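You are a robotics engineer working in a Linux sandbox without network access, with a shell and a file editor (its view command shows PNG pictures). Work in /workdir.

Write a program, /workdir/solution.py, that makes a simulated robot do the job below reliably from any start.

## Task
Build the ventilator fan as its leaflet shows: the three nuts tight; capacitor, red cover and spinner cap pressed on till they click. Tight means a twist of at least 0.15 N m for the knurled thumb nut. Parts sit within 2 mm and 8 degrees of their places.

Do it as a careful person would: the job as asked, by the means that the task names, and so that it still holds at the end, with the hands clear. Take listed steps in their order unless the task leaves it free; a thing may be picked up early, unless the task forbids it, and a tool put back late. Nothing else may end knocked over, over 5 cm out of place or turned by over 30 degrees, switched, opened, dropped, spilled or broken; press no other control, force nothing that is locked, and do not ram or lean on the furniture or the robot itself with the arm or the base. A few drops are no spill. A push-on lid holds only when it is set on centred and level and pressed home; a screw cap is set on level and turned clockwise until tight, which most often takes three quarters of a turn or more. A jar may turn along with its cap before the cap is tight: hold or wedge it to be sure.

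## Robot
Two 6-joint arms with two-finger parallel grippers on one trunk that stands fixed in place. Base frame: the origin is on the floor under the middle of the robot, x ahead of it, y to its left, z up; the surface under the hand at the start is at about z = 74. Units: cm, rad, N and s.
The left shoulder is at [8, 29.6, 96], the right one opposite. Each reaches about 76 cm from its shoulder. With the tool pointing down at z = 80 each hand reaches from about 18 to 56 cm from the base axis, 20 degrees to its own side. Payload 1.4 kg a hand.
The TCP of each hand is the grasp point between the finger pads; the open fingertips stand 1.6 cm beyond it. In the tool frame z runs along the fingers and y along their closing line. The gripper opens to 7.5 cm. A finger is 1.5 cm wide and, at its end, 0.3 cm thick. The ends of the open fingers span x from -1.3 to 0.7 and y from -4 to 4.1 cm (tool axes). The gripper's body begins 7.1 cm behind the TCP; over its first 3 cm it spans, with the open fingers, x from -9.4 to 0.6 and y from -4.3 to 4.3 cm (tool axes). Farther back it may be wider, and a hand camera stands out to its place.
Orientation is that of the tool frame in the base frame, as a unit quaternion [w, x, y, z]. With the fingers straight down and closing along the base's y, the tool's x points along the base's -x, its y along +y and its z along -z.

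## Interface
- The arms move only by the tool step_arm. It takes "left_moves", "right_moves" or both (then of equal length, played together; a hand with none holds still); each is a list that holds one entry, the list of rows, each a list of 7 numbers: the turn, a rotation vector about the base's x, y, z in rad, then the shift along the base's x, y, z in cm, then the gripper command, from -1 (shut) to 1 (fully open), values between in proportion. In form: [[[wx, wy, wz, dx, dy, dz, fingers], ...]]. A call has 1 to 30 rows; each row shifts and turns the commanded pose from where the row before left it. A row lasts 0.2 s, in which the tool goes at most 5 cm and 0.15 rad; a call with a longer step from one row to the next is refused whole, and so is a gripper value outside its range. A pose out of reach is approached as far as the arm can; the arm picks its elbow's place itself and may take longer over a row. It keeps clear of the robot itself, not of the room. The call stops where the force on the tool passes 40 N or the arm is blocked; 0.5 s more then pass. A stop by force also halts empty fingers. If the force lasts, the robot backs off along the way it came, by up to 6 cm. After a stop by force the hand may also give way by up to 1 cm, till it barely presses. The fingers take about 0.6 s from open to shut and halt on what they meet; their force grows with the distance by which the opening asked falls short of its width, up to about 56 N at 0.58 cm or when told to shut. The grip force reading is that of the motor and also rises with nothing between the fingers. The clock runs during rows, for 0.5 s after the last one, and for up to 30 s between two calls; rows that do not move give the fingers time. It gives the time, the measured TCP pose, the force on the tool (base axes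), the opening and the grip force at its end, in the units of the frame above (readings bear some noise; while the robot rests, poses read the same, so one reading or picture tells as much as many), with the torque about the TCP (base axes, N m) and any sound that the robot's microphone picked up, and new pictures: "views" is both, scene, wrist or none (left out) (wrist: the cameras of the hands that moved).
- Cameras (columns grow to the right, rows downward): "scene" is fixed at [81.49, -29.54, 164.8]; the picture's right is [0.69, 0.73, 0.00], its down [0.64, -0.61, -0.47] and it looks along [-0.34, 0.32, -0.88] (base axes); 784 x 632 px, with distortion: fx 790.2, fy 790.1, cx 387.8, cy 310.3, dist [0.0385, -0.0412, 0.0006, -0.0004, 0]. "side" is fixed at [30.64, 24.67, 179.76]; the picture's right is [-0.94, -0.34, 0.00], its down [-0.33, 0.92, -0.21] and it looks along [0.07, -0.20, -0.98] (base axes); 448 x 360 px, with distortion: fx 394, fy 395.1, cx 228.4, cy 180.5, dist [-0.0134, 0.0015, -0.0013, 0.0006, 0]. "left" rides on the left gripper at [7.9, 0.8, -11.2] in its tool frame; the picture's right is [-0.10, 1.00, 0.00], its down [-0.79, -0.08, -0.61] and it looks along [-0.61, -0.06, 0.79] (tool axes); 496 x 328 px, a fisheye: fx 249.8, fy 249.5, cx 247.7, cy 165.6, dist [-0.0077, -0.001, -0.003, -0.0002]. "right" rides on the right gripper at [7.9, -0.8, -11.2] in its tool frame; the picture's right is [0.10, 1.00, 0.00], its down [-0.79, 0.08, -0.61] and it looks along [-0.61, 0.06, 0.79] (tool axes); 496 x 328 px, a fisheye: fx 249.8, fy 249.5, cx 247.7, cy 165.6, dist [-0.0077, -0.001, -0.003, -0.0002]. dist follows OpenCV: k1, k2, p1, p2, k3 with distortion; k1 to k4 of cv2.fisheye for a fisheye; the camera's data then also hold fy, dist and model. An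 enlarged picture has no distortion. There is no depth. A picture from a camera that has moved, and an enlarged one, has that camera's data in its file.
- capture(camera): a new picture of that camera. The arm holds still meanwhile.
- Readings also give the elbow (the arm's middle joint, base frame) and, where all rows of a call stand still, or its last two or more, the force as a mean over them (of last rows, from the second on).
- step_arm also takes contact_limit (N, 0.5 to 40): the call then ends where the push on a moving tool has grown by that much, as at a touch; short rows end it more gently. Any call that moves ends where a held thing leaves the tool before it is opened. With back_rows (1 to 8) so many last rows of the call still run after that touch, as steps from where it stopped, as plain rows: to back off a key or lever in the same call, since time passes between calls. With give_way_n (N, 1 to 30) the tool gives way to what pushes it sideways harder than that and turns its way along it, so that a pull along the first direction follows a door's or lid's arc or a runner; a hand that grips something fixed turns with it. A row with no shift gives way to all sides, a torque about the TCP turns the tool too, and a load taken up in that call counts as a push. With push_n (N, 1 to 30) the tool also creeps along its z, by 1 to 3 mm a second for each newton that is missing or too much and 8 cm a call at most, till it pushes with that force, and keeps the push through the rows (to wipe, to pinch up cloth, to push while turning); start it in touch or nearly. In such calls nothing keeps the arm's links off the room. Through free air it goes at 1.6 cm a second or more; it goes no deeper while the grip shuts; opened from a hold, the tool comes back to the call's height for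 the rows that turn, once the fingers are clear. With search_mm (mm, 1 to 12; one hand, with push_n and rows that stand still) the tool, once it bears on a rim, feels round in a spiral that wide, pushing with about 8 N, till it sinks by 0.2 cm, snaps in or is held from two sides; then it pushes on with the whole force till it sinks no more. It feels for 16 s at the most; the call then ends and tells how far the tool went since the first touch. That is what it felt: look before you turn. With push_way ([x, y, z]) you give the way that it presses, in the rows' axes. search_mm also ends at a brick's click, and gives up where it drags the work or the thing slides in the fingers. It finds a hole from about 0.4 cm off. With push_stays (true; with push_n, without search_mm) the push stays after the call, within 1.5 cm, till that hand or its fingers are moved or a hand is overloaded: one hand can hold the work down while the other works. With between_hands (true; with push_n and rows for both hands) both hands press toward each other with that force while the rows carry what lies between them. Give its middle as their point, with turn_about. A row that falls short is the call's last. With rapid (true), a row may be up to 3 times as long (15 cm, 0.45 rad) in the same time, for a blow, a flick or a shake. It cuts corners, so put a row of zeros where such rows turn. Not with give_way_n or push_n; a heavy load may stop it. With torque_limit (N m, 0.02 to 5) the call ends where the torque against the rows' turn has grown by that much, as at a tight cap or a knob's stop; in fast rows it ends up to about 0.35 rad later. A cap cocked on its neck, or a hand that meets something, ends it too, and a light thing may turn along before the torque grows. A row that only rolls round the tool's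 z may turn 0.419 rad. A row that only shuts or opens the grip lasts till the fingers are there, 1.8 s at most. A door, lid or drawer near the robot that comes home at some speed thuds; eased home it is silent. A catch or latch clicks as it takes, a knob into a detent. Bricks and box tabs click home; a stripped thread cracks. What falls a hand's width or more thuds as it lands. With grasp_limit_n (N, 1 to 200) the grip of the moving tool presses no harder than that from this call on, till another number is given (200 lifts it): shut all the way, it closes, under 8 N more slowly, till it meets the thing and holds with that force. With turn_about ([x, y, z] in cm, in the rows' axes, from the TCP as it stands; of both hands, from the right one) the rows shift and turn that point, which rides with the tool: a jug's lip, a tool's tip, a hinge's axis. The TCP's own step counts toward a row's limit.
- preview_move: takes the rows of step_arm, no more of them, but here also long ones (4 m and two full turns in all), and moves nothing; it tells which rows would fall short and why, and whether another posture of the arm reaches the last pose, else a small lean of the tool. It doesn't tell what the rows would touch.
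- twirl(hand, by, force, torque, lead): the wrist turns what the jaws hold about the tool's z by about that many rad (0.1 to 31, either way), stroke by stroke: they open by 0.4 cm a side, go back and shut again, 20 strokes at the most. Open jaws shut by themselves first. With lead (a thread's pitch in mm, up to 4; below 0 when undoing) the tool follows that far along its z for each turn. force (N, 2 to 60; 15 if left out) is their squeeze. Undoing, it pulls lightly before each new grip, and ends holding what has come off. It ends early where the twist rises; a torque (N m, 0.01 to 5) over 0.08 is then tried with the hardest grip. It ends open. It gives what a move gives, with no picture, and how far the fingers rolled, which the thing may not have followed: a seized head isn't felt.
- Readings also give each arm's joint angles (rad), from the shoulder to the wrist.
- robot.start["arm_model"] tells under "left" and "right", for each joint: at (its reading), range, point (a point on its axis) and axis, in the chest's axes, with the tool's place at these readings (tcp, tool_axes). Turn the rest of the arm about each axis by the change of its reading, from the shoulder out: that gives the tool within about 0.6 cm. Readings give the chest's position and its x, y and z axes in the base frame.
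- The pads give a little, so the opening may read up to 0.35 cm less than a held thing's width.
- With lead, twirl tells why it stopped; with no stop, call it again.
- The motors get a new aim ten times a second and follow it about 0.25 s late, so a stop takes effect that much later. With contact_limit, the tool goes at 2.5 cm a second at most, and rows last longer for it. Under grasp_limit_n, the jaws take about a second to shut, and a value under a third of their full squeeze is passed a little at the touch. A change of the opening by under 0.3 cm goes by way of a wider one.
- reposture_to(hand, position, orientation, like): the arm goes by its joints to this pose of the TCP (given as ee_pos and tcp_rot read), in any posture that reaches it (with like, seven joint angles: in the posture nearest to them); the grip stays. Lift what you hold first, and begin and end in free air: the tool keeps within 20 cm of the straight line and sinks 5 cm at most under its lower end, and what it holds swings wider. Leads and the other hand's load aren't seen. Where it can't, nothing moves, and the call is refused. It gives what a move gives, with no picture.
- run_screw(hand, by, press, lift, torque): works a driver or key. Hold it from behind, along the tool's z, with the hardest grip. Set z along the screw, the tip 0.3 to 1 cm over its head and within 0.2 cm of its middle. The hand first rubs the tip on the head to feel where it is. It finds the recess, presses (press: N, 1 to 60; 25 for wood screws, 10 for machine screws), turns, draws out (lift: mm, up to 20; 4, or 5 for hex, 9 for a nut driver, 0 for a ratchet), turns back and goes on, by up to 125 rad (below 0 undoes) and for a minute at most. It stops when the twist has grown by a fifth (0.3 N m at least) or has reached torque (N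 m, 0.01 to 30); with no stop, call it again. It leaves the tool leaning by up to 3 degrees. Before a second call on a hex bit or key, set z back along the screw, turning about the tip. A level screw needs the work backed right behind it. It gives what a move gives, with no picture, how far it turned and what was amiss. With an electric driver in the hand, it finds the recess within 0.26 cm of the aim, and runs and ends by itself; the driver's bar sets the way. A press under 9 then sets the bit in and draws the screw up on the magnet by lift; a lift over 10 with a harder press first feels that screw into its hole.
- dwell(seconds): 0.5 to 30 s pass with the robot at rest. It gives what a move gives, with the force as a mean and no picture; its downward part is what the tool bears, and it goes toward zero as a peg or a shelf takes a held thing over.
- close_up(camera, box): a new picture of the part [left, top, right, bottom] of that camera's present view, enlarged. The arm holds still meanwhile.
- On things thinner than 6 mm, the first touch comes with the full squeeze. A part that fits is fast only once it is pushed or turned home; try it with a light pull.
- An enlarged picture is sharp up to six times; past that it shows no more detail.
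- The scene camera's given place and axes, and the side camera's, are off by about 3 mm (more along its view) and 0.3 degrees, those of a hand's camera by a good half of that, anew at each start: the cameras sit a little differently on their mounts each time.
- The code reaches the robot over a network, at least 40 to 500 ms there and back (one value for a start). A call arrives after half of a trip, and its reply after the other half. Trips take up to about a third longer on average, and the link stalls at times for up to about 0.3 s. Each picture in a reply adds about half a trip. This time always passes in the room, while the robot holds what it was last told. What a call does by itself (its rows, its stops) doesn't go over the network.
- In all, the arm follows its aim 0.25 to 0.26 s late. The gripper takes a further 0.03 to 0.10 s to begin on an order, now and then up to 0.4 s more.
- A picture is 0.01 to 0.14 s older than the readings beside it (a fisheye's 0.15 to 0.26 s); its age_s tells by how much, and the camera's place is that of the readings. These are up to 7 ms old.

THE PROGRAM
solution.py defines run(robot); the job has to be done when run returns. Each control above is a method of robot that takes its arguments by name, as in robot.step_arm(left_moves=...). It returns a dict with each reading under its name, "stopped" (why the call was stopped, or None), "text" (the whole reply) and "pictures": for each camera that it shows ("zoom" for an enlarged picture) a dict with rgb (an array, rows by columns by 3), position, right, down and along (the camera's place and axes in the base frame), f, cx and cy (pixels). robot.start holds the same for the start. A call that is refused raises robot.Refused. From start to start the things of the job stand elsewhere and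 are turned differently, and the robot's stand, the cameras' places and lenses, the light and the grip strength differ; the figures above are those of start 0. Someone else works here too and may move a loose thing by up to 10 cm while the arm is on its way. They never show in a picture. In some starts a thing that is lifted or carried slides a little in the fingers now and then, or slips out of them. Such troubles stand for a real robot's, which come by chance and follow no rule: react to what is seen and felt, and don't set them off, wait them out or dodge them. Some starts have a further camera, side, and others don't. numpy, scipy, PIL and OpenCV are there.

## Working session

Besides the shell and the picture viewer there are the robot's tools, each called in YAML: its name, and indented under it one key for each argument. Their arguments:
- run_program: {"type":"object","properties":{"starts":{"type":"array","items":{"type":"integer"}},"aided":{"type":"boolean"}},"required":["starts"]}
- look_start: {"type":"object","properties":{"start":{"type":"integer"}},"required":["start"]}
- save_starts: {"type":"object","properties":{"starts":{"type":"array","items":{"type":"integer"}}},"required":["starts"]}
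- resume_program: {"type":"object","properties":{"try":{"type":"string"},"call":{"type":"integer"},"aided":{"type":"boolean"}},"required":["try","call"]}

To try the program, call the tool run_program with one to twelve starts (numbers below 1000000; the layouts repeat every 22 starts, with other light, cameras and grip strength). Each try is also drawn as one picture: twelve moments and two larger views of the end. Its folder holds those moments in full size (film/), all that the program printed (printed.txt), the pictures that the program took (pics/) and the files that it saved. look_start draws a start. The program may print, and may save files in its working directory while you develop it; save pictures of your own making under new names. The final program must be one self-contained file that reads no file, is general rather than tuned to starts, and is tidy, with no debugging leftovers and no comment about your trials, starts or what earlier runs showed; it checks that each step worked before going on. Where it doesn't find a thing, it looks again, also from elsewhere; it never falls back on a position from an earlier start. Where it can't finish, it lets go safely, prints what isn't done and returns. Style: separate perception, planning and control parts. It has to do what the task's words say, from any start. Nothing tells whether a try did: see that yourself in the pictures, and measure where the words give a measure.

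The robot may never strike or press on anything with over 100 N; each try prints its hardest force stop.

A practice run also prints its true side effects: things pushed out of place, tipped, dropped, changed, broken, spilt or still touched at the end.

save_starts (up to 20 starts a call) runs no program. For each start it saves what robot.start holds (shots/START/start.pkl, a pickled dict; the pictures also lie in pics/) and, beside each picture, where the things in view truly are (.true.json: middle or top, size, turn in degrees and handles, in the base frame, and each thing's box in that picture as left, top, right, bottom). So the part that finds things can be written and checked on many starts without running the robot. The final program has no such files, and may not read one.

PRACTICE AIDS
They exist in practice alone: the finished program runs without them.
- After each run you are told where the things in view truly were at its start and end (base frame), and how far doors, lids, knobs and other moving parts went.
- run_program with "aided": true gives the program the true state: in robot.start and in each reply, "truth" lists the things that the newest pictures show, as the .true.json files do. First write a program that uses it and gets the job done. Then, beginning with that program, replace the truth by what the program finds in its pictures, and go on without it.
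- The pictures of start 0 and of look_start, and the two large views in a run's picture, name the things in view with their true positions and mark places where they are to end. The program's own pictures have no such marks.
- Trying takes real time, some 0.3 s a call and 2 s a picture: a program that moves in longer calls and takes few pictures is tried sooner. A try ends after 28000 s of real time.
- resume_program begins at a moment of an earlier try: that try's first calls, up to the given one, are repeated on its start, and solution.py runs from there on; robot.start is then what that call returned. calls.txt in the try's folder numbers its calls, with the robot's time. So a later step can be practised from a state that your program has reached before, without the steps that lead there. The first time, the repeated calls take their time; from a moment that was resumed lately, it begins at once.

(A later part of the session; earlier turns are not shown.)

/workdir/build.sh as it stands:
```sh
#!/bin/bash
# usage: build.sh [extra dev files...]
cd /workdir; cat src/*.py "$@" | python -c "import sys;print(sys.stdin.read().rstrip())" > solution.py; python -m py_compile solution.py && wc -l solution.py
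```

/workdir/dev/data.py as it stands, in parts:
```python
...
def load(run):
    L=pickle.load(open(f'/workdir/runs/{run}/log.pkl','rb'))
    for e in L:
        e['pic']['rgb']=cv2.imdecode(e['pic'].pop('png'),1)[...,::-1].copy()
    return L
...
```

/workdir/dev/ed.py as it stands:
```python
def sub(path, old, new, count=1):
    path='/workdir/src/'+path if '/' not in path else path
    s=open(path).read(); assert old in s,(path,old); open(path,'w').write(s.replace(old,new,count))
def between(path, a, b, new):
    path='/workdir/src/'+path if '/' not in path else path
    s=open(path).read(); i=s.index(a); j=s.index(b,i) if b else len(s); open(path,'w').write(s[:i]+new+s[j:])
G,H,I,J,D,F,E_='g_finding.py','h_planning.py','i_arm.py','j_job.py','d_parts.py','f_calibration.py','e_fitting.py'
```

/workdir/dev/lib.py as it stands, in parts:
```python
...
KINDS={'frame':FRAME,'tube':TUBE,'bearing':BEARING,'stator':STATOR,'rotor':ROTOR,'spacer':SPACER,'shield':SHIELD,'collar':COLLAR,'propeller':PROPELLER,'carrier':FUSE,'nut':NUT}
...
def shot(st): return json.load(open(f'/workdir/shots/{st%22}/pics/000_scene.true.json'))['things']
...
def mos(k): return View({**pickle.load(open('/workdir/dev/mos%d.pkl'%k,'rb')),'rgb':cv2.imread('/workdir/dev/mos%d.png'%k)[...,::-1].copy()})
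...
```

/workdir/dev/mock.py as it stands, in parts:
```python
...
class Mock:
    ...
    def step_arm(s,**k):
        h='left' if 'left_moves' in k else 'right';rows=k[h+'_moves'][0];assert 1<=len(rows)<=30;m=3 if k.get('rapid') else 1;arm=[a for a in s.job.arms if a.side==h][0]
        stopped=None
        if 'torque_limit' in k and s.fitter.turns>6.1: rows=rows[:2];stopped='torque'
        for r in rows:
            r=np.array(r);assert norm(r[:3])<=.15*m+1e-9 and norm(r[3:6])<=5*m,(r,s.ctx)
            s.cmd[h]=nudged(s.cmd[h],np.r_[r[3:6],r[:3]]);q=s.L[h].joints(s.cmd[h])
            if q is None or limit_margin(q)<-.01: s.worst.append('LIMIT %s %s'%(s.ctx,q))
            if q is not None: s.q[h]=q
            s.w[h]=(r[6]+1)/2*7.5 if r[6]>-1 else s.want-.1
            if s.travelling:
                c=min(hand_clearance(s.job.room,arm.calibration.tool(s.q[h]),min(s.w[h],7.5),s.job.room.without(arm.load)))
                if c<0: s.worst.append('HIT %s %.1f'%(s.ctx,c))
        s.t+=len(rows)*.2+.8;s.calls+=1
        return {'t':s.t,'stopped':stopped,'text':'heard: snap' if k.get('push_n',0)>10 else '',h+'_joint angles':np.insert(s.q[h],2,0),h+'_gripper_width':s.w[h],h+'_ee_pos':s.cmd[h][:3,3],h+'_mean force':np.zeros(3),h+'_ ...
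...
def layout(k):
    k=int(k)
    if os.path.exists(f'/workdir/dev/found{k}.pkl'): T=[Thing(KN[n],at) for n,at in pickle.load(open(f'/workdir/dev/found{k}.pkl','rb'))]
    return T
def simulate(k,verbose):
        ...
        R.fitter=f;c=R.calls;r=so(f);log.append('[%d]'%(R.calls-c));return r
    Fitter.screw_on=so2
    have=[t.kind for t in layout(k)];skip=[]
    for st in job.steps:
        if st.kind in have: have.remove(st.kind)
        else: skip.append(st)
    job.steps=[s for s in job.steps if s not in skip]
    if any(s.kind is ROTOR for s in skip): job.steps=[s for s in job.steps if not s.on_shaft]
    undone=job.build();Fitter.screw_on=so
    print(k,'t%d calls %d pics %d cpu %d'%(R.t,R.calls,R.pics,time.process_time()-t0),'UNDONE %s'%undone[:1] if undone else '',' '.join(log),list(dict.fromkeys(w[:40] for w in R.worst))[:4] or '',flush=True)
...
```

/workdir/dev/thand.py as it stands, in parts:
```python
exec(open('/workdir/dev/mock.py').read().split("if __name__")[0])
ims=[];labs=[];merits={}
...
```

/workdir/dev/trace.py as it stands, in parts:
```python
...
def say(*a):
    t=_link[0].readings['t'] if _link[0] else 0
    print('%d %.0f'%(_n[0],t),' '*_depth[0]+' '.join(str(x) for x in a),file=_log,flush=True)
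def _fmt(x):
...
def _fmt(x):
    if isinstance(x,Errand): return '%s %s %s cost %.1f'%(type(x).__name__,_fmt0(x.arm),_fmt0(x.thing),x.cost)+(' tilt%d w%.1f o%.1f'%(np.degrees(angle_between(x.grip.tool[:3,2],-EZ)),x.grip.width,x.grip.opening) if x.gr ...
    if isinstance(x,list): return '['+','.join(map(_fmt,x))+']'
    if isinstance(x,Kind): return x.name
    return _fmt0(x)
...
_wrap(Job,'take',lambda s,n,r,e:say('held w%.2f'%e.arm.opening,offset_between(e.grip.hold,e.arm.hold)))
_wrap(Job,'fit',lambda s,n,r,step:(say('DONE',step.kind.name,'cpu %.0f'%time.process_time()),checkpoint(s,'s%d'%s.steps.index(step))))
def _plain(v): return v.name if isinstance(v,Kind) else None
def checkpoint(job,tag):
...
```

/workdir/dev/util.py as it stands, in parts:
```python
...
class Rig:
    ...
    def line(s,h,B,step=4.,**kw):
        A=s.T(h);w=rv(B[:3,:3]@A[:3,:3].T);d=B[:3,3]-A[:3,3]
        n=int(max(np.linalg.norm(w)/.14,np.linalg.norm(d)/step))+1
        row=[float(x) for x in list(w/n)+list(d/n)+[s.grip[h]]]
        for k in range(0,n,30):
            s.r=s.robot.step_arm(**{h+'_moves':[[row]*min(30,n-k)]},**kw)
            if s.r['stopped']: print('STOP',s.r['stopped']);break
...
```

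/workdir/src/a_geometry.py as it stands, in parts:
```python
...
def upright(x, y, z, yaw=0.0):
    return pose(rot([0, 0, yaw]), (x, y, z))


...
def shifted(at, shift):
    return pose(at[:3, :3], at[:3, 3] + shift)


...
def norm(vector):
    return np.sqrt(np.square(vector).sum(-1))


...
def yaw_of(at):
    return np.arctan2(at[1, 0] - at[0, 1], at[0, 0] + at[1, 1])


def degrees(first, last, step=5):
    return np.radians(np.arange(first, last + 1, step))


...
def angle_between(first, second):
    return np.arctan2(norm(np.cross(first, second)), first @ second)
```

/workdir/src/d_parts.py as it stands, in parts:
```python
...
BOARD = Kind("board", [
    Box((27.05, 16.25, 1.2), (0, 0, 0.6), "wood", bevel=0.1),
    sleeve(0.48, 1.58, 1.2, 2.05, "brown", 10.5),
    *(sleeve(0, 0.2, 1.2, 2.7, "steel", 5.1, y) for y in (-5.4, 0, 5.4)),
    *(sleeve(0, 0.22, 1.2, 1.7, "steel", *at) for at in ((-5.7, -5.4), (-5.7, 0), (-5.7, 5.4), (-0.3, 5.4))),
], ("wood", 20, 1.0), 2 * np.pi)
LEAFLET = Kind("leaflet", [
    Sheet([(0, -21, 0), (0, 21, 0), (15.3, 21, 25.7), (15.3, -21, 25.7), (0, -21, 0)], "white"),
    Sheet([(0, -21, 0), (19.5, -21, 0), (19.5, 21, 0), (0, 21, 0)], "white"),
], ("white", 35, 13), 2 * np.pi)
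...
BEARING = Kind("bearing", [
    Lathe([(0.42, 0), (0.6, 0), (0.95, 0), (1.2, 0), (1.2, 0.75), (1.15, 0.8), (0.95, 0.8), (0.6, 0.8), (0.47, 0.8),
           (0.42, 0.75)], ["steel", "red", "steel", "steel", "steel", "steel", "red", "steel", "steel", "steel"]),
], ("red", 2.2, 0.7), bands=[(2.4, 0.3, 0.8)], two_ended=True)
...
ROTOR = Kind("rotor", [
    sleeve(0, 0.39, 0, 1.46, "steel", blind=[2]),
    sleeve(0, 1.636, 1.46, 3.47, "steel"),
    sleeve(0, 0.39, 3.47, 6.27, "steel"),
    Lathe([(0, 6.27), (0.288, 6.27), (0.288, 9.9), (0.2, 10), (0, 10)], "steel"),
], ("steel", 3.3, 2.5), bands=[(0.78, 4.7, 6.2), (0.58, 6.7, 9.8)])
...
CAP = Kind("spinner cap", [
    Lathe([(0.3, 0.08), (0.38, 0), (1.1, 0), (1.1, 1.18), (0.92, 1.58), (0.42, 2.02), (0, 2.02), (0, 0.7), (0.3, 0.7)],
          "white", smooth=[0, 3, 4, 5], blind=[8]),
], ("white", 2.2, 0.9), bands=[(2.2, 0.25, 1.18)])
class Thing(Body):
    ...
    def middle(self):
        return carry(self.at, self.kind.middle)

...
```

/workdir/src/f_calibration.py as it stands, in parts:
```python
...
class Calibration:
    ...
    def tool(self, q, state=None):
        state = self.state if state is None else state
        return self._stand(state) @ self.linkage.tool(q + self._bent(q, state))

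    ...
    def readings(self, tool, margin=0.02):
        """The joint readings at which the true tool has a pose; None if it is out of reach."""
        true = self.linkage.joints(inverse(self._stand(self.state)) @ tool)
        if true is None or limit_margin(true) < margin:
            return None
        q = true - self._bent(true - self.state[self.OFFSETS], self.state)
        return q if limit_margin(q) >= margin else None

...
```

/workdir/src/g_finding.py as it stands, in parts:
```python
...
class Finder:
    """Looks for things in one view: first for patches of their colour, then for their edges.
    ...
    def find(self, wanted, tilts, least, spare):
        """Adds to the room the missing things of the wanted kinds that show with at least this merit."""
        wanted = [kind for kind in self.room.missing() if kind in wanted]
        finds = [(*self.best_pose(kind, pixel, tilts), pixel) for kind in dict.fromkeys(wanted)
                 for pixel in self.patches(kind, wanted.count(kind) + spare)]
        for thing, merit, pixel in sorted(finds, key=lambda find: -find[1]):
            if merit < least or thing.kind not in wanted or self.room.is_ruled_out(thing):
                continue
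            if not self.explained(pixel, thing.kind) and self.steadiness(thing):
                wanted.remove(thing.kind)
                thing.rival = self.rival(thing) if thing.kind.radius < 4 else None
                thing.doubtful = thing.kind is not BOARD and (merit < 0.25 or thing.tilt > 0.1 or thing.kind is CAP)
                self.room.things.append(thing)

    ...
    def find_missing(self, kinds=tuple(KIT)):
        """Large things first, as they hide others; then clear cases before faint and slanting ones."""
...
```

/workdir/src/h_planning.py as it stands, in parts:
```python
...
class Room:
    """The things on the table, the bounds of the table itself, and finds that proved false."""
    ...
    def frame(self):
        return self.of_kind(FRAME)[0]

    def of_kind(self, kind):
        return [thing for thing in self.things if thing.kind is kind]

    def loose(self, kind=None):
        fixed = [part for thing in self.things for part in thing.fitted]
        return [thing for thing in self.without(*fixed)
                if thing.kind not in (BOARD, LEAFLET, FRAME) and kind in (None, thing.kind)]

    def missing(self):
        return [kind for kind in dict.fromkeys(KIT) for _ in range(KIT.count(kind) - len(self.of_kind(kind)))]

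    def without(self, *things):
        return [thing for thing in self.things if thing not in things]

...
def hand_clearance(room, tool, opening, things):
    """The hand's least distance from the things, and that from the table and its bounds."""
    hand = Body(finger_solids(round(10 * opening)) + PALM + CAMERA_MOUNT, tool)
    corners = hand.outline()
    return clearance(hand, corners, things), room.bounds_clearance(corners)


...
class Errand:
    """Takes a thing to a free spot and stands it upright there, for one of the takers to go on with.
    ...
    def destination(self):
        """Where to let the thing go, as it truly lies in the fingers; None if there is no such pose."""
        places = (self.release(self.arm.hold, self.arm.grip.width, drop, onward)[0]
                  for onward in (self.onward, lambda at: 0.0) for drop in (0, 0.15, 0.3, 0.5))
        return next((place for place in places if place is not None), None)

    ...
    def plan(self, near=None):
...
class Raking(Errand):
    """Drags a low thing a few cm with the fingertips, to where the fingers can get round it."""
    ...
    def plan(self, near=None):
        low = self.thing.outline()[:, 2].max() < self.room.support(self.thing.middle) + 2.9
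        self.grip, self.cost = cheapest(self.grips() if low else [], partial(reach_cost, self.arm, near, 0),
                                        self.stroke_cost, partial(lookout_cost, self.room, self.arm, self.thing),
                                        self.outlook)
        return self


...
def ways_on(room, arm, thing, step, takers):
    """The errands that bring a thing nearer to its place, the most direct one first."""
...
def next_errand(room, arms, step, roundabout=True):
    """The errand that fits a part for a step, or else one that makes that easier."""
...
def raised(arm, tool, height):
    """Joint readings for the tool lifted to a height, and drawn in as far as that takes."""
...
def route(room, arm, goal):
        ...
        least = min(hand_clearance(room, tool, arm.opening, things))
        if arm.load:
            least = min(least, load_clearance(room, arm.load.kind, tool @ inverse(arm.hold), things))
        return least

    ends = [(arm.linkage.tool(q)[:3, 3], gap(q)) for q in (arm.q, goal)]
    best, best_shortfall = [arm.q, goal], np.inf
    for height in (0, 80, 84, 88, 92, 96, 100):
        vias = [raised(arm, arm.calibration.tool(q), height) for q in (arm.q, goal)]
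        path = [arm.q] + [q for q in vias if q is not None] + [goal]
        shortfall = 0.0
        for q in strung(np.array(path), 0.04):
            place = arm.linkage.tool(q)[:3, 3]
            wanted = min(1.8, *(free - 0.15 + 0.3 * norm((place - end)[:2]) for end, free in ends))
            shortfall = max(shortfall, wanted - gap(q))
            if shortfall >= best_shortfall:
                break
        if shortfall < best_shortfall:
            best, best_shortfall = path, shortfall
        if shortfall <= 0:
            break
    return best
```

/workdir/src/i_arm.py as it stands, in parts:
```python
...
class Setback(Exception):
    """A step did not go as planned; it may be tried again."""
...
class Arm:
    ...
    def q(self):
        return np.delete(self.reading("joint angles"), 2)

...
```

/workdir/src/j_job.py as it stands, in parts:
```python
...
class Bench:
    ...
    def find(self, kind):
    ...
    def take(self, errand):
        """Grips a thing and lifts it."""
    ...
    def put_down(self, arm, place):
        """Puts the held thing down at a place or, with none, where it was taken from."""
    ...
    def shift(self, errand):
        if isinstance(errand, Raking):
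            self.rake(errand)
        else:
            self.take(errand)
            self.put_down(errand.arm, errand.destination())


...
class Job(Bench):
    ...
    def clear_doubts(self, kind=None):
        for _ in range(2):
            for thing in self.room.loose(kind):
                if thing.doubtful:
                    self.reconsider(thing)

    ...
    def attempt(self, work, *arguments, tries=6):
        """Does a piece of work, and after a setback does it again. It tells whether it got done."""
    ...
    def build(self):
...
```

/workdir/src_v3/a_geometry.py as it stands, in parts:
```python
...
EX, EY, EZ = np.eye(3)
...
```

```bash
cd /workdir && export OPENBLAS_NUM_THREADS=1 && python - <<'E'
s=open('dev/mock.py').read()
s=s.replace("if c<0: s.worst.append('HIT %s %.1f'%(s.ctx,c))","""if c<0:
                    tl=arm.calibration.tool(s.q[h]);who=[t.kind.name for t in s.job.room.without(arm.load) if hand_clearance(s.job.room,tl,min(s.w[h],7.5),[t])[0]<0]
                    s.worst.append('HIT %s %s %s %.1f %s w%.1f'%(s.ctx[:4],h[0],who,c,tl[:3,3].round(0),s.w[h]))""")
s=s.replace("w[:40]","w[:70]")
s=s.replace("    undone=job.build()","    if os.environ.get('STEPS'): job.steps=job.steps[:int(os.environ['STEPS'])]\n    att=job.attempt;job.attempt=lambda w,*a,tries=0:att(w,*a,tries=2)\n    undone=job.build()")
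open('dev/mock.py','w').write(s)
E
(STEPS=8 timeout 550 python dev/mock.py 1 3 13 9  > /tmp/m1.txt 2>&1 & timeout 550 python dev/mock.py 15 16 17 18 19 > /tmp/m2.txt 2>&1; wait); cat /tmp/m1.txt /tmp/m2.txt | cut -c1-720
```

```text
1 t491 calls 221 pics 91 cpu 16  UP:capR UP:nutL SITE:fraR[33.  0.] capR carL UP:covR44 covR tubL tubL UP:tubL20 tubL UP:beaL44 beaL staR ['HIT bear l [] -0.4 [32. 35. 78.] w4.0']
3 t493 calls 222 pics 93 cpu 21  UP:nutR SITE:fraR[33.  0.] MOVE:capL UP:capL55 capL carL covR tubL UP:tubR19 tubR UP:tubL34 tubL beaL staR ['HIT tube l [] -0.4 [44. 38. 77.] w1.1', 'HIT tube l [] -1.0 [44. 38. 76.] w1.1', 'HIT tube l [] -1.6 [44. 38. 76.] w1.1', 'HIT tube l [] -2.0 [43. 38. 76.] w1.1']
13 t559 calls 261 pics 106 cpu 28  UP:tubR UP:beaR SITE:fraR[31.  4.] RAKE:capL54[-4. -2. -0.] MOVE:capL24 UP:capL34 capL UP:carL19 carL UP:covR29 covR tubR tubL UP:tubL24 tubL beaR UP:staR staR ['HIT fram l [] -0.6 [49. 37. 82.] w6.6', 'HIT fram l [] -1.2 [50. 38. 80.] w6.6', 'HIT fram l [] -1.4 [50. 38. 79.] w6.6', 'HIT capa l [] -0.1 [47. 37. 81.] w6.6']
9 t545 calls 248 pics 101 cpu 19  UP:nutR UP:capR UP:beaL SITE:fraR[33.  0.] UP:capL29 capL UP:carR55 carR covR tubL UP:tubR54 tubR UP:tubL39 tubL beaL staR ['HIT capa l [] -0.1 [30. 18. 82.] w4.1']
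15 t1299 calls 577 pics 191 cpu 91  UP:nutR SITE:fraR[35. -4.] UP:capL45 capL RAKE:carL20[-4. -0. -0.] RAKE:carL10[-4. -0. -0.] RAKE:carL0[-4. -0. -0.] RAKE:carL0[-4. -0. -0.] MOVE:carL39(4.6) UP:carR34 carR covR tubL tubL UP:tubL25 tubL beaL staR rotL spaL beaL UP:shiR30 shiR nutR [57] nutL [41] UP:nutL39 nutL [44] colL UP:proR45 proR 
16 t1155 calls 499 pics 171 cpu 25  UP:shiR SITE:fraR15[33. -4.] capL carL covR tubL tubL UP:tubL20 tubL beaR staR rotL UP:spaL44 spaL UP:beaL50(3.9) beaL shiR nutL [41] nutL [44] nutL [41] UP:proR30 proR capL ['HIT nut l [] -0.1 [ 39.  32. 101.] w3.8', 'HIT nut l [] -0.7 [ 41.  32. 100.] w3.8', 'HIT nut l [] -1.0 [44. 32. 98.] w3.8', 'HIT nut l [] -1.1 [47. 31. 97.] w3.8']
```

```bash
cd /workdir && export OPENBLAS_NUM_THREADS=1 && python - <<'E'
exec(open('dev/ed.py').read())
sub(H,'''        vias = [raised(arm, arm.calibration.tool(q), height) for q in (arm.q, goal)]
        path = [arm.q] + [q for q in vias if q is not None] + [goal]
''','''        start, end = arm.tool, arm.calibration.tool(goal)
        off_wall = [shifted(tool, min(0, room.left - 12 - tool[1, 3]) * EY) for tool in (start, end)]
        vias = [raised(arm, tool, height) for tool in (start, *off_wall, end) if height]
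        path = [arm.q] + [q for q in vias if q is not None] + [goal]
''')
sub(H,'''            wanted = min(1.8, *(free - 0.15 + 0.3 * norm((place - end)[:2]) for end, free in ends))
''','''            wanted = min(1.8, *(free - 0.15 + 0.3 * norm((place - point)[:2]) for point, free in ends))
''')
E
grep -n "def strung" -A8 src/*.py
cat > /tmp/lay.py <<'E'
exec(open('/workdir/dev/mock.py').read().split("if __name__")[0])
for k in sys.argv[1:]:
    print(k,' '.join('%s%s%s'%(t.kind.name.split()[-1][:4],t.middle.round(1),'T%d'%np.degrees(t.tilt) if t.tilt>.1 else '')+('Y%d'%np.degrees(yaw_of(t.at)) if t.kind is BOARD else '') for t in layout(k)))
E
python /tmp/lay.py 10 17
(timeout 100 python -X faulthandler -c "
import faulthandler,sys;faulthandler.dump_traceback_later(90)
sys.argv=['x','17'];__name__='__main__';exec(open('dev/mock.py').read())" 2>&1 | cut -c1-200 | grep -v numpy| head -30) & timeout 300 python dev/mock.py 18 19 | cut -c1-600; wait
```

```text
src/b_solids.py:5:def strung(corners, spacing):
src/b_solids.py-6-    """Points along the line through some corners."""
src/b_solids.py-7-    return np.vstack([np.linspace(a, b, 1 + int(norm(b - a) / spacing), endpoint=False)
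src/b_solids.py-8-                      for a, b in itertools.pairwise(corners)])
src/b_solids.py-9-
src/b_solids.py-10-
src/b_solids.py-11-class Lathe:
src/b_solids.py-12-    """A solid of revolution about a vertical axis. The profile (r, z) runs anticlockwise."""
src/b_solids.py-13-
10 fram[46.7  1.1 77.4] boar[53.  21.8 75.3]Y0 leaf[73.6 -2.1 86.9] prop[65.4  2.8 75.1] shie[ 53.8 -21.6  75.4] stat[ 37.6 -16.6  75.9] cap[68.7 30.6 75. ] spac[54.3 41.7 74.5] cove[ 44.  -29.8  75.3] capa[54.8 17.2 77.7] tube[36.  30.8 76. ] nut[37.1 23.8 74.7] tube[60.8 37.  76. ] coll[39.2 16.2 74.4] bear[70.2 12.7 74.4] nut[40.2 31.7 74.7] nut[48.1 34.9 74.7] bear[30.6 14.4 74.4] roto[50.8 28.7 80.2] carr[55.1 32.9 75.1]T89 tube[62.8 31.6 76. ]
17 fram[49.4 -8.  77.3] boar[52.8 15.6 75.3]Y0 leaf[73.2 -7.9 86.9] prop[65.5 -5.1 75.1] shie[ 58.2 -26.9  75.4] stat[ 28.1 -16.7  75.9] cap[70.1 21.8 75. ] coll[62.6  4.1 74.4] cove[ 46.6 -40.8  75.3] nut[47.1  4.9 74.7] capa[32.6 17.9 76.5] tube[37.2 -7.6 76. ] tube[36.6 11.9 76. ] tube[41.   5.9 76. ] nut[52.3  8.5 75.9] carr[61.3 25.2 74.9] spac[41.   8.8 75.7] bear[55.3 13.3 75.6] bear[59.9 34.9 75.2]T90 roto[60.3 30.2 79. ]
18 t1202 calls 524 pics 183 cpu 25  SITE:fraR10[33. -4.] UP:capR25 capR carL UP:covR39 covR UP:tubR34 tubR UP:tubR54 tubR beaL staR rotL spaR beaR shiR nutL [41] nutL [41] UP:nutL19 nutL [43] UP:colL30 colL UP:proR45 proR capL 
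19 t1324 calls 578 pics 202 cpu 47  UP:tubL UP:capR SITE:fraR[33. -4.] UP:capR34 capR RAKE:carL54[-3. -3. -0.] RAKE:carL49[-4. -2. -0.] UP:carR55(4.7) carR UP:covR10 covR tubL tubL UP:tubL30 tubL beaR staR rotL40 UP:spaL19 spaL beaL UP:shiR25 shiR nutL [43] nutR [42] nutL [41] colL UP:proR39 proR capR ['LIMIT fuse carrier [-0.18  1.21  0.94  1.56  1.38  0.28]', 'LIMIT fuse carrier [-0.18  1.17  0.98  1.55  1.38  0.28]']
Timeout (0:01:30)!
Thread 0x00007f898cebe780 (most recent call first):
  File "/workdir/src/b_solids.py", line 196 in distance
  File "/workdir/src/h_planning.py", line 66 in clearance
  File "/workdir/src/h_planning.py", line 76 in hand_clearance
  File "/workdir/src/h_planning.py", line 109 in crowding
  File "/workdir/src/h_planning.py", line 300 in <lambda>
  File "/workdir/src/h_planning.py", line 123 in cheapest
  File "/workdir/src/h_planning.py", line 300 in best_release
  File "/workdir/src/h_planning.py", line 370 in release
  File "/workdir/src/h_planning.py", line 389 in release_cost
  File "/workdir/src/h_planning.py", line 123 in cheapest
  File "/workdir/src/h_planning.py", line 279 in best_grip
  File "/workdir/src/h_planning.py", line 392 in plan
  File "/workdir/src/h_planning.py", line 536 in <genexpr>
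  File "/workdir/src/h_planning.py", line 536 in first_feasible
  File "/workdir/src/h_planning.py", line 567 in next_errand
  File "/workdir/src/j_job.py", line 507 in fetch
  File "/workdir/src/j_job.py", line 523 in bring
  File "/workdir/src/j_job.py", line 537 in fit
  File "/workdir/src/j_job.py", line 585 in attempt
  File "<string>", line 70 in <lambda>
  File "/workdir/src/j_job.py", line 596 in build
  File "<string>", line 71 in simulate
  File "<string>", line 75 in <module>
  File "<string>", line 3 in <module>
```

```bash
cd /workdir && export OPENBLAS_NUM_THREADS=1 && cat > dev/plan1.py <<'E'
exec(open('/workdir/dev/mock.py').read().split("if __name__")[0])
def setup(k):
    R=Mock(k);job=Job(R);R.job=job;job.room.things=layout(k);job.room.left=job.room.of_kind(BOARD)[0].middle[1]+25.5
    job.room.frame.at=upright(33,0,74,yaw_of(job.room.frame.at));return job
def tell(e,t0=None):
    print(type(e).__name__,e.arm.side,e.thing.kind.name,e.thing.middle.round(1),'cost %.1f'%e.cost,'tilt %d'%np.degrees(angle_between(e.grip.tool[:3,2],-EZ)) if e.grip else '', '%.1fs'%(time.process_time()-t0) if t0 else '',flush=True)
if __name__=='__main__':
    job=setup(int(sys.argv[1]));room=job.room;step=[s for s in job.steps if sys.argv[2] in s.kind.name][0]
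    for th in room.loose(step.kind):
      for arm in job.arms:
        for e in ways_on(room,arm,th,step,job.arms)+[Raking(room,arm,th,job.arms)]:
            t0=time.process_time();tell(e.plan(),t0)
E
python - <<'E'
import json
for k in (10,17):
    print([(t['name'].split()[-1],t['centre']) for t in json.load(open(f'/workdir/shots/{k}/pics/000_scene.true.json'))['things'] if t['name'].split()[-1] in('collar','bearing','nut','spacer')])
E
timeout 250 python dev/plan1.py 10 collar & timeout 250 python dev/plan1.py 17 bearing > /tmp/m2.txt; wait; cat /tmp/m2.txt
```

```text
[('bearing', [30.6, 13.3, 74.4]), ('bearing', [69.8, 11.6, 74.4]), ('spacer', [54.1, 40.1, 74.5]), ('collar', [39.4, 13.5, 75.6]), ('nut', [40.3, 28.5, 75.9]), ('nut', [47.9, 33.4, 74.7]), ('nut', [37.0, 22.5, 74.7])]
[('bearing', [55.1, 13.3, 75.6]), ('bearing', [46.8, 24.3, 75.1]), ('spacer', [40.9, 8.8, 75.7]), ('collar', [62.4, 4.1, 74.4]), ('nut', [47.0, 4.9, 74.7]), ('nut', [52.2, 8.5, 75.9]), ('nut', [38.4, 24.3, 75.0])]
Fitting left collar [39.2 16.2 74.4] cost inf  0.1s
Errand left collar [39.2 16.2 74.4] cost inf  2.2s
Raking left collar [39.2 16.2 74.4] cost inf  8.9s
Fitting right collar [39.2 16.2 74.4] cost inf  0.0s
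Errand right collar [39.2 16.2 74.4] cost inf  0.8s
Raking right collar [39.2 16.2 74.4] cost inf  8.6s
Fitting left bearing [55.3 13.3 75.6] cost 3.9 tilt 0 0.6s
Errand left bearing [55.3 13.3 75.6] cost 2.4 tilt 9 1.4s
Raking left bearing [55.3 13.3 75.6] cost 3.5 tilt 20 37.9s
Fitting right bearing [55.3 13.3 75.6] cost inf  0.0s
Errand right bearing [55.3 13.3 75.6] cost 3.7 tilt 45 1.2s
Raking right bearing [55.3 13.3 75.6] cost 4.5 tilt 49 10.5s
Fitting left bearing [59.9 34.9 75.2] cost inf  0.0s
Errand left bearing [59.9 34.9 75.2] cost inf  0.2s
Moving left bearing [59.9 34.9 75.2] cost inf  6.7s
Raking left bearing [59.9 34.9 75.2] cost 2.1 tilt 49 1.3s
Fitting right bearing [59.9 34.9 75.2] cost inf  0.0s
Errand right bearing [59.9 34.9 75.2] cost inf  0.0s
Moving right bearing [59.9 34.9 75.2] cost inf  0.0s
Raking right bearing [59.9 34.9 75.2] cost inf  0.4s
```

```bash
cd /workdir && export OPENBLAS_NUM_THREADS=1 && python - <<'E'
exec(open('dev/ed.py').read())
sub(G,'''                thing.doubtful = thing.kind is not BOARD and (merit < 0.25 or thing.tilt > 0.1 or thing.kind is CAP)
''','''                unclear = merit < 0.25 or thing.tilt > 0.1 or thing.kind is CAP or thing.rival is not None
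                thing.doubtful = unclear and thing.kind is not BOARD
''')
E
ls dev; grep -l "found%d\|found{" dev/*.py; cat dev/exp.py; cat dev/tr.sh; cat dev/data.py
```

```text
D.pkl
__pycache__
bundle.py
calib.pkl
calls.py
colours.pkl
data.py
ed.py
exp.py
exp2.py
found0.pkl
found1.pkl
found10.pkl
found11.pkl
found12.pkl
found13.pkl
found14.pkl
found15.pkl
found16.pkl
found17.pkl
found18.pkl
found19.pkl
found2.pkl
found3.pkl
found4.pkl
found5.pkl
found6.pkl
found7.pkl
found8.pkl
found9.pkl
kin.py
lib.py
meas.py
mock.py
mos0.pkl
mos0.png
mos1.pkl
mos1.png
mos10.pkl
mos10.png
mos11.pkl
mos11.png
mos110.pkl
mos110.png
mos114.pkl
mos114.png
mos115.pkl
mos115.png
mos116.pkl
mos116.png
mos117.pkl
mos117.png
mos118.pkl
mos118.png
mos119.pkl
mos119.png
mos12.pkl
mos12.png
mos121.pkl
mos121.png
mos122.pkl
mos122.png
mos123.pkl
mos123.png
mos125.pkl
mos125.png
mos128.pkl
mos128.png
mos13.pkl
mos13.png
mos14.pkl
mos14.png
mos15.pkl
mos15.png
mos16.pkl
mos16.png
mos17.pkl
mos17.png
mos18.pkl
mos18.png
mos19.pkl
mos19.png
mos2.pkl
mos2.png
mos3.pkl
mos3.png
mos4.pkl
mos4.png
mos5.pkl
mos5.png
mos6.pkl
mos6.png
mos7.pkl
mos7.png
mos8.pkl
mos8.png
mos9.pkl
mos9.png
plan1.py
st.py
tf.sh
tfind.py
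thand.py
thand2.py
tr.sh
trace.py
util.py
dev/mock.py
dev/tfind.py
STATE='/workdir/runs/013_start132/state_s11_364.pkl'
_so=Fitter.screw_on;_done=[]
def _probe(s):
    r=_so(s)
    if r and len(_done)==2:
        s.reach_nut()
        for k in range(4):
            if k: s.regrip_nut(True)
            a=s.arm;a.set_fingers(0);y0=yaw_of(a.tool);at=s.tool_at(0);out=[]
            for j in range(1,9):
                a.glide(turned(at,-.1*j*(k+1)**.5*EZ,s.seat()[:3,3]),spin=.5,rest=2);out.append('%.0f:%.2f'%(np.degrees(wrap(y0-yaw_of(a.tool))),a.reading('wrist_torque')[2]))
            say('probe',*out,'w',a.opening,a.reading('grasp_force'),'frame %.1f'%np.degrees(yaw_of(s.room.frame.at)))
        s.regrip_nut(True);say('frame %.1f'%np.degrees(yaw_of(s.room.frame.at)));s.bench.withdraw(s.arm,s.arm.tool,s.thing)
    _done.append(1);return r
Fitter.screw_on=_probe
def _run(robot):
    job=restore(STATE,robot);_n[0]=int(STATE[:-4].split('_')[-1])
    for step in job.steps:
        if not step.done and not job.attempt(job.fit,step,tries=3): break
    job.attempt(job.park,*job.arms);print([s.kind.name for s in job.steps if not s.done])
#!/bin/bash
# tr.sh run from to
awk -v a=$2 -v b=$3 '$1+0>=a && $1+0<=b && /^[0-9]/' /workdir/runs/$1/trace.txt | grep -vE "fit frame|find_frame False|recover $|  hover " | sed -E 's/^([0-9]+) [0-9]+ +/\1 /; s/ +/ /g; s/\[ /[/g' | cut -c1-${4:-150}
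import pickle,cv2,numpy as np
def load(run):
    L=pickle.load(open(f'/workdir/runs/{run}/log.pkl','rb'))
    for e in L:
        e['pic']['rgb']=cv2.imdecode(e['pic'].pop('png'),1)[...,::-1].copy()
    return L
def sheet(ims,name,cols=3,size=None,labels=None):
    ims=[np.ascontiguousarray(i) for i in ims]
    if size: ims=[cv2.resize(i,(size,int(size*i.shape[0]/i.shape[1])),interpolation=cv2.INTER_AREA if size<i.shape[1] else cv2.INTER_CUBIC) for i in ims]
    H=max(i.shape[0] for i in ims);W=max(i.shape[1] for i in ims)
    rows=(len(ims)+cols-1)//cols;out=np.zeros((H*rows,W*cols,3),np.uint8)
    for k,i in enumerate(ims):
        if i.ndim==2: i=np.dstack([i]*3)
        i=i.copy()
        if labels: cv2.putText(i,str(labels[k]),(4,16),0,.5,(255,255,0),1,cv2.LINE_AA)
        out[k//cols*H:k//cols*H+i.shape[0],k%cols*W:k%cols*W+i.shape[1]]=i
    cv2.imwrite('/workdir/v/'+name+'.jpg',out[...,::-1],[1,92])
```

```bash
cd /workdir && cat dev/tfind.py dev/tf.sh; export OPENBLAS_NUM_THREADS=1; (python dev/tfind.py 0 1 2 3 4 5 6 7 8 9 > /tmp/m1.txt 2>&1 & python dev/tfind.py 10 11 12 13 14 15 16 17 18 19 > /tmp/m2.txt 2>&1; wait); cat /tmp/m1.txt /tmp/m2.txt | cut -c1-420
```

```text
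exec(open('/workdir/dev/lib.py').read())
ALL=[s.kind for s in leaflet()]
def missing(room,kinds):
    w=list(kinds)
    for t in room.things:
        if t.kind in w: w.remove(t.kind)
    return w
def detect(v,verbose=False):
    room=Room();F=Finder(v,room);log=[]
    for kinds,tilts,least,spare in (([BOARD,FRAME],[0],.15,2),([PROPELLER,SHIELD,STATOR],[0],.15,2),([k for k in ALL if k is not FUSE],[0],.33,10),(ALL,[0,90,180],.18,5),(ALL,[30,60,120,150],.16,1)):
        t=time.time();F.find(missing(room,kinds),tilts,least,spare);log+=[(len(tilts),*x) for x in F.log]
        if BOARD in kinds: F.find_leaflet(room.of_kind(BOARD)[0])
        if verbose: print('  pass %.1f s'%(time.time()-t),end='')
    return room,log
if __name__=='__main__':
    out={}
    for k in ([int(a) for a in sys.argv[1:]] or sorted(RUNS)):
        v=mos(k);print(k,end=' ');room,log=detect(v,True);print(' missing',[m.name for m in missing(room,[BOARD,FRAME]+ALL)]);T=shot(k);line=[];off=(room.of_kind(FRAME)[0].middle-T[0]['centre'])*[1,1,0]
        for th in room.things:
            c=[t for t in T if KINDS.get(t['name'].split()[-1]) is th.kind];s='%s %.2f'%(th.kind.name.split()[-1][:5],th.merit)+(' T%d'%np.degrees(th.tilt) if th.tilt>.1 else '')
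            if c:
                t=min(c,key=lambda t:norm(np.array(t['centre'])-th.middle));d=th.middle-t['centre']-off;
                if norm(d)>1.5 or abs(d[2])>.45 or abs(t['tilt']-np.degrees(th.tilt))>12: s+=' !!BAD %s true %s T%d'%(d,t['centre'],t['tilt'])
            line.append(s)
        print('   ',' | '.join(line));rej=sorted([(m,t.kind.name,t.middle.round(0),n) for n,t,m,p in log if t is not None and all(norm(t.middle-o.middle)>1.5 or o.kind is not t.kind for o in room.things)],key=lambda x:-x[0])[:3];print('    rej',*['%.2f %s %s;'%r[:3] for r in rej])
        pickle.dump([(t.kind.name,t.at) for t in room.things],open('/workdir/dev/found%d.pkl'%k,'wb'))
        im=draw(v,room.things,crop=False,up=1);px=v.project(np.vstack([t.outline() for t in room.things if t.kind is not LEAFLET]));lo=np.maximum(px.min(0)-40,0).astype(int);hi=(px.max(0)+40).astype(int);cv2.imwrite('/workdir/v/f%d.jpg'%k,im[lo[1]:hi[1],lo[0]:hi[0],::-1])
cd /workdir; export OPENBLAS_NUM_THREADS=1
(python dev/tfind.py 0 1 2 3 4 6 7 > /tmp/o1 & python dev/tfind.py 10 11 14 15 17 18 19 > /tmp/o2; wait); cat /tmp/o1 /tmp/o2 | python -c "
import sys,re
for l in sys.stdin:
    if '|' in l: print('   ',' | '.join(x.strip() for x in l.split('|') if 'BAD' in x or ' T' in x or float(x.split()[1])<.25))
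    elif 'rej' not in l: print(l.rstrip().replace('pass',''),end='')"
0 Traceback (most recent call last):
  File "/workdir/dev/tfind.py", line 18, in <module>
    v=mos(k);print(k,end=' ');room,log=detect(v,True);print(' missing',[m.name for m in missing(room,[BOARD,FRAME]+ALL)]);T=shot(k);line=[];off=(room.of_kind(FRAME)[0].middle-T[0]['centre'])*[1,1,0]
                                       ~~~~~~^^^^^^^^
  File "/workdir/dev/tfind.py", line 11, in detect
    t=time.time();F.find(missing(room,kinds),tilts,least,spare);log+=[(len(tilts),*x) for x in F.log]
                                                                                               ^^^^^
AttributeError: 'Finder' object has no attribute 'log'
10 Traceback (most recent call last):
  File "/workdir/dev/tfind.py", line 18, in <module>
    v=mos(k);print(k,end=' ');room,log=detect(v,True);print(' missing',[m.name for m in missing(room,[BOARD,FRAME]+ALL)]);T=shot(k);line=[];off=(room.of_kind(FRAME)[0].middle-T[0]['centre'])*[1,1,0]
                                       ~~~~~~^^^^^^^^
  File "/workdir/dev/tfind.py", line 11, in detect
    t=time.time();F.find(missing(room,kinds),tilts,least,spare);log+=[(len(tilts),*x) for x in F.log]
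                                                                                               ^^^^^
AttributeError: 'Finder' object has no attribute 'log'
```

```bash
cd /workdir && cat > dev/tfind.py <<'E'
exec(open('/workdir/dev/lib.py').read())
_bp=Finder.best_pose
def bp(s,*a):
    t,m=_bp(s,*a)
    if t is not None: t.merit=m
    return t,m
Finder.best_pose=bp
if __name__=='__main__':
    for k in [int(a) for a in sys.argv[1:]]:
        v=mos(k);room=Room();t0=time.process_time();Finder(v,room).find_missing();T=shot(k);line=[];off=(room.frame.middle-T[0]['centre'])*[1,1,0]
        for th in room.things:
            if th.kind is LEAFLET: continue
            c=[t for t in T if KINDS.get(t['name'].split()[-1]) is th.kind];s='%s %.2f%s'%(th.kind.name.split()[-1][:5],th.merit,'?'*int(th.doubtful))+(' T%d'%np.degrees(th.tilt) if th.tilt>.1 else '');bad=0
            if c:
                t=min(c,key=lambda t:norm(np.array(t['centre'])-th.middle));d=th.middle-t['centre']-off;
                if norm(d)>1.5 or abs(d[2])>.45 or abs(t['tilt']-np.degrees(th.tilt))>12: s+=' BAD %s true %s T%d'%(d.round(1),t['centre'],t['tilt']);bad=1
            if bad or th.tilt>.1 or th.kind in (CAP,): line.append(s+('' if bad else str(th.middle.round(0)[:2])))
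        print(k,'%.0fs'%(time.process_time()-t0),'missing',[m.name for m in room.missing()],' | '.join(line),flush=True)
        pickle.dump([(t.kind.name,t.at) for t in room.things],open('/workdir/dev/found%d.pkl'%k,'wb'))
E
export OPENBLAS_NUM_THREADS=1; (python dev/tfind.py 0 1 2 3 4 5 6 7 8 9 > /tmp/m1.txt 2>&1 & python dev/tfind.py 10 11 12 13 14 15 16 17 18 19 > /tmp/m2.txt 2>&1; wait); cat /tmp/m1.txt /tmp/m2.txt | cut -c1-420
```

```text
0 9s missing [] cap 0.47?[61. 35.]
1 10s missing ['bearing'] cap 0.45?[44. 18.]
2 10s missing ['capacitor'] cap 0.66?[63.  6.]
3 11s missing [] capac 0.42? T90[51. 28.] | cap 0.37?[36. 21.] | tube 0.33? T89[45. 38.] | rotor 0.23? T89[61. 32.]
4 8s missing [] cap 0.49?[46. 30.]
5 11s missing ['rotor'] cap 0.61?[68. 24.]
6 9s missing [] cap 0.27?[58. 12.]
7 8s missing [] cap 0.63?[ 59. -16.]
8 9s missing [] cap 0.58?[32. 16.]
9 9s missing [] cap 0.51?[33. -3.]
10 8s missing [] colla 0.41? BAD [-0.3  1.7 -1.2] true [39.4, 13.5, 75.6] T0 | cap 0.69?[69. 31.] | carri 0.42? T177 BAD [ 0.2  0.8 -0.1] true [54.9, 31.4, 75.2] T90
11 9s missing [] cap 0.50?[52. 27.] | carri 0.49? T89[68. 10.]
12 12s missing ['rotor'] cap 0.58?[42. 21.] | capac 0.47? T89[69. 26.]
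13 11s missing [] capac 0.18? T89[48. 37.] | cap 0.26? T103[ 78. -49.]
14 10s missing ['bearing'] cap 0.64?[48. -5.]
15 10s missing ['spinner cap'] tube 0.43? BAD [ 1.1  2.6 -1.2] true [61.2, 23.5, 77.2] T0 | carri 0.34? T89[56. 27.]
16 7s missing ['collar'] cap 0.56?[41. 15.]
17 10s missing [] cap 0.58?[70. 22.] | beari 0.24? T90 BAD [13.  10.6  0.1] true [46.8, 24.3, 75.1] T47 | nut 0.19? T90 BAD [0.1 0.  0.1] true [38.4, 24.3, 75.0] T55
18 10s missing ['tube'] cap 0.73?[35. 21.] | tube 0.29? T90[58.  7.]
19 8s missing [] space 0.40? BAD [-0.7 -0.1 -1.2] true [39.4, 8.6, 75.7] T0 | cap 0.37?[35. -3.] | carri 0.25? T90[69.  9.]
```

```bash
cd /workdir && python - <<'E'
import json
for k in range(20):
    print(k,[(t['name'].split()[-1],t['tilt'],t['centre']) for t in json.load(open(f'/workdir/shots/{k}/pics/000_scene.true.json'))['things'] if t['tilt']>4], len(json.load(open(f'/workdir/shots/{k}/pics/000_scene.true.json'))['things']))
E
cat > dev/exp.py <<'E'
def _hard(job,step):
    things=job.room.loose(step.kind)
    if step.kind in job.room.missing(): job.find(step.kind)
    for _ in range(8):
        job.clear_doubts(step.kind)
        odd=[t for t in job.room.loose(step.kind) if t.tilt>.2 and not (t.kind.two_ended and t.tilt>2.9) or t.misses or t.middle[0]>67 and t.kind is BEARING or getattr(t,'hard',0)]
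        if not odd:
            if step.kind in job.room.missing(): job.find(step.kind);continue
            return
        room=job.room
        keep=Room.loose
        Room.loose=lambda s,kind=None:[t for t in keep(s,kind) if kind is None or t is odd[0]]
        try: e=next_errand(room,job.arms,step)
        finally: Room.loose=keep
        say('errand',_fmt(e),'cpu %.0f'%time.process_time())
        if e is None: odd[0].doubtful=True;raise Setback('no way')
        if isinstance(e,Fitting):
            if odd[0].tilt<.2 or step.kind is ROTOR: odd[0].misses=0;return
            job.take(e);job.put_down(e.arm,Errand(room,e.arm,e.thing).destination())
        else: job.shift(e)
def _run(robot):
    job=Job(robot);now=lambda:job.link.readings['t']
    if not job.attempt(job.prepare): return
    say('ROOM',*[_fmt(t) for t in job.room.things],'missing',_fmt(job.room.missing()));checkpoint(job,'p')
    job.attempt(job.site_frame,tries=3)
    for step in {s.kind:s for s in job.steps}.values():
        if now()<520 and not job.attempt(_hard,job,step,tries=3): say('GAVE UP',step.kind.name)
    say('ROOM',*[_fmt(t) for t in job.room.things],'missing',_fmt(job.room.missing()));checkpoint(job,'h')
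    if now()<400:
        for step in [job.steps[i] for i in (6,8,17)]:
            if now()>560 or not job.attempt(job.fit,step,tries=2): break
    job.attempt(job.park,*job.arms);print('t',now(),[s.kind.name for s in job.steps if s.done])
E
./build.sh dev/trace.py dev/exp.py
```

```text
0 [] 16
1 [('bearing', 59, [47.1, 26.6, 75.2])] 16
2 [] 16
3 [('tube', 90, [45.8, 37.8, 74.6]), ('rotor', 90, [61.4, 31.5, 75.6])] 16
4 [] 16
5 [] 16
6 [] 16
7 [] 16
8 [] 16
9 [] 16
10 [('carrier', 90, [54.9, 31.4, 75.2])] 16
11 [('carrier', 90, [68.3, 10.0, 74.6])] 16
12 [] 16
13 [] 16
14 [] 16
15 [('carrier', 90, [55.0, 25.3, 74.6])] 16
16 [] 16
17 [('bearing', 47, [46.8, 24.3, 75.1]), ('nut', 55, [38.4, 24.3, 75.0])] 16
18 [('tube', 90, [56.9, 5.2, 74.6]), ('tube', 90, [40.9, 26.5, 74.6])] 16
19 [('carrier', 90, [69.2, 9.3, 74.6])] 16
2818 solution.py
```

```bash
cd /workdir && python - <<'E'
s=open('dev/exp.py').read()
a=s.index("        odd=[t for");b=s.index("        else: job.shift(e)\n")+len("        else: job.shift(e)\n")
s=s[:a]+'''        room=job.room;keep=Room.loose;todo=None
        for th in room.loose(step.kind):
            Room.loose=lambda s,kind=None:[t for t in keep(s,kind) if kind is None or t is th]
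            try: e=next_errand(room,job.arms,step)
            finally: Room.loose=keep
            flat=th.tilt<.2 or th.kind.two_ended and th.tilt>2.9
            if e is None: th.doubtful=True;raise Setback('no way')
            if e.thing is th and (flat and (type(e) is Fitting or type(e) is Errand and th.middle[0]<67) or type(e) is Fitting and th.kind is ROTOR): continue
            todo=e;break
        if todo is None:
            if step.kind in job.room.missing(): job.find(step.kind);continue
            return
        say('errand',_fmt(e),'cpu %.0f'%time.process_time())
        if isinstance(e,Fitting): job.take(e);job.put_down(e.arm,Errand(room,e.arm,e.thing).destination())
        else: job.shift(e)
'''+s[b:]
open('dev/exp.py','w').write(s)
E
./build.sh dev/trace.py dev/exp.py
mkdir -p /tmp/mk && cd /tmp/mk && export OPENBLAS_NUM_THREADS=1 && cat > /tmp/mk/t.py <<'E'
import os,sys;os.environ['TRACE']='1'
src=open('/workdir/dev/mock.py').read().replace("undone=job.build()","exec(open('/workdir/dev/exp.py').read().replace('job=Job(robot)','job=robot.job'),globals());_run(R);undone=[]")
exec(src)
E
timeout 300 python t.py 3 11 | cut -c1-400; grep -c . trace.txt; grep -i "error" trace.txt | head
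```

```text
2818 solution.py
t 372.3999999999998 ['bearing', 'rotor', 'spinner cap']
3 t372 calls 162 pics 72 cpu 39  UP:nutR SITE:fraR[33.  0.] MOVE:capL UP:capL55 MOVE:tubL45 UP:tubL54(4.8) MOVE:rotL9(4.9) UP:nutL39 beaL rotL34 capL ['LIMIT tube [ 0.21  1.25  0.75  1.55  2.01 -0.74]']
t 265.80000000000007 ['bearing', 'rotor', 'spinner cap']
11 t265 calls 113 pics 55 cpu 17  UP:beaR SITE:fraR[33. -4.] MOVE:carL39(4.4) UP:carR34 beaR rotL capL 
475
12 53 no checkpoint AttributeError("Can't get local object 'simulate.<locals>.look_at'")
112 265 no checkpoint AttributeError("Can't get local object 'simulate.<locals>.look_at'")
126 295 no checkpoint AttributeError("Can't get local object 'simulate.<locals>.look_at'")
145 332 no checkpoint AttributeError("Can't get local object 'simulate.<locals>.look_at'")
161 368 no checkpoint AttributeError("Can't get local object 'simulate.<locals>.look_at'")
174 53 no checkpoint AttributeError("Can't get local object 'simulate.<locals>.look_at'")
224 160 no checkpoint AttributeError("Can't get local object 'simulate.<locals>.look_at'")
238 186 no checkpoint AttributeError("Can't get local object 'simulate.<locals>.look_at'")
258 225 no checkpoint AttributeError("Can't get local object 'simulate.<locals>.look_at'")
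274 261 no checkpoint AttributeError("Can't get local object 'simulate.<locals>.look_at'")
```

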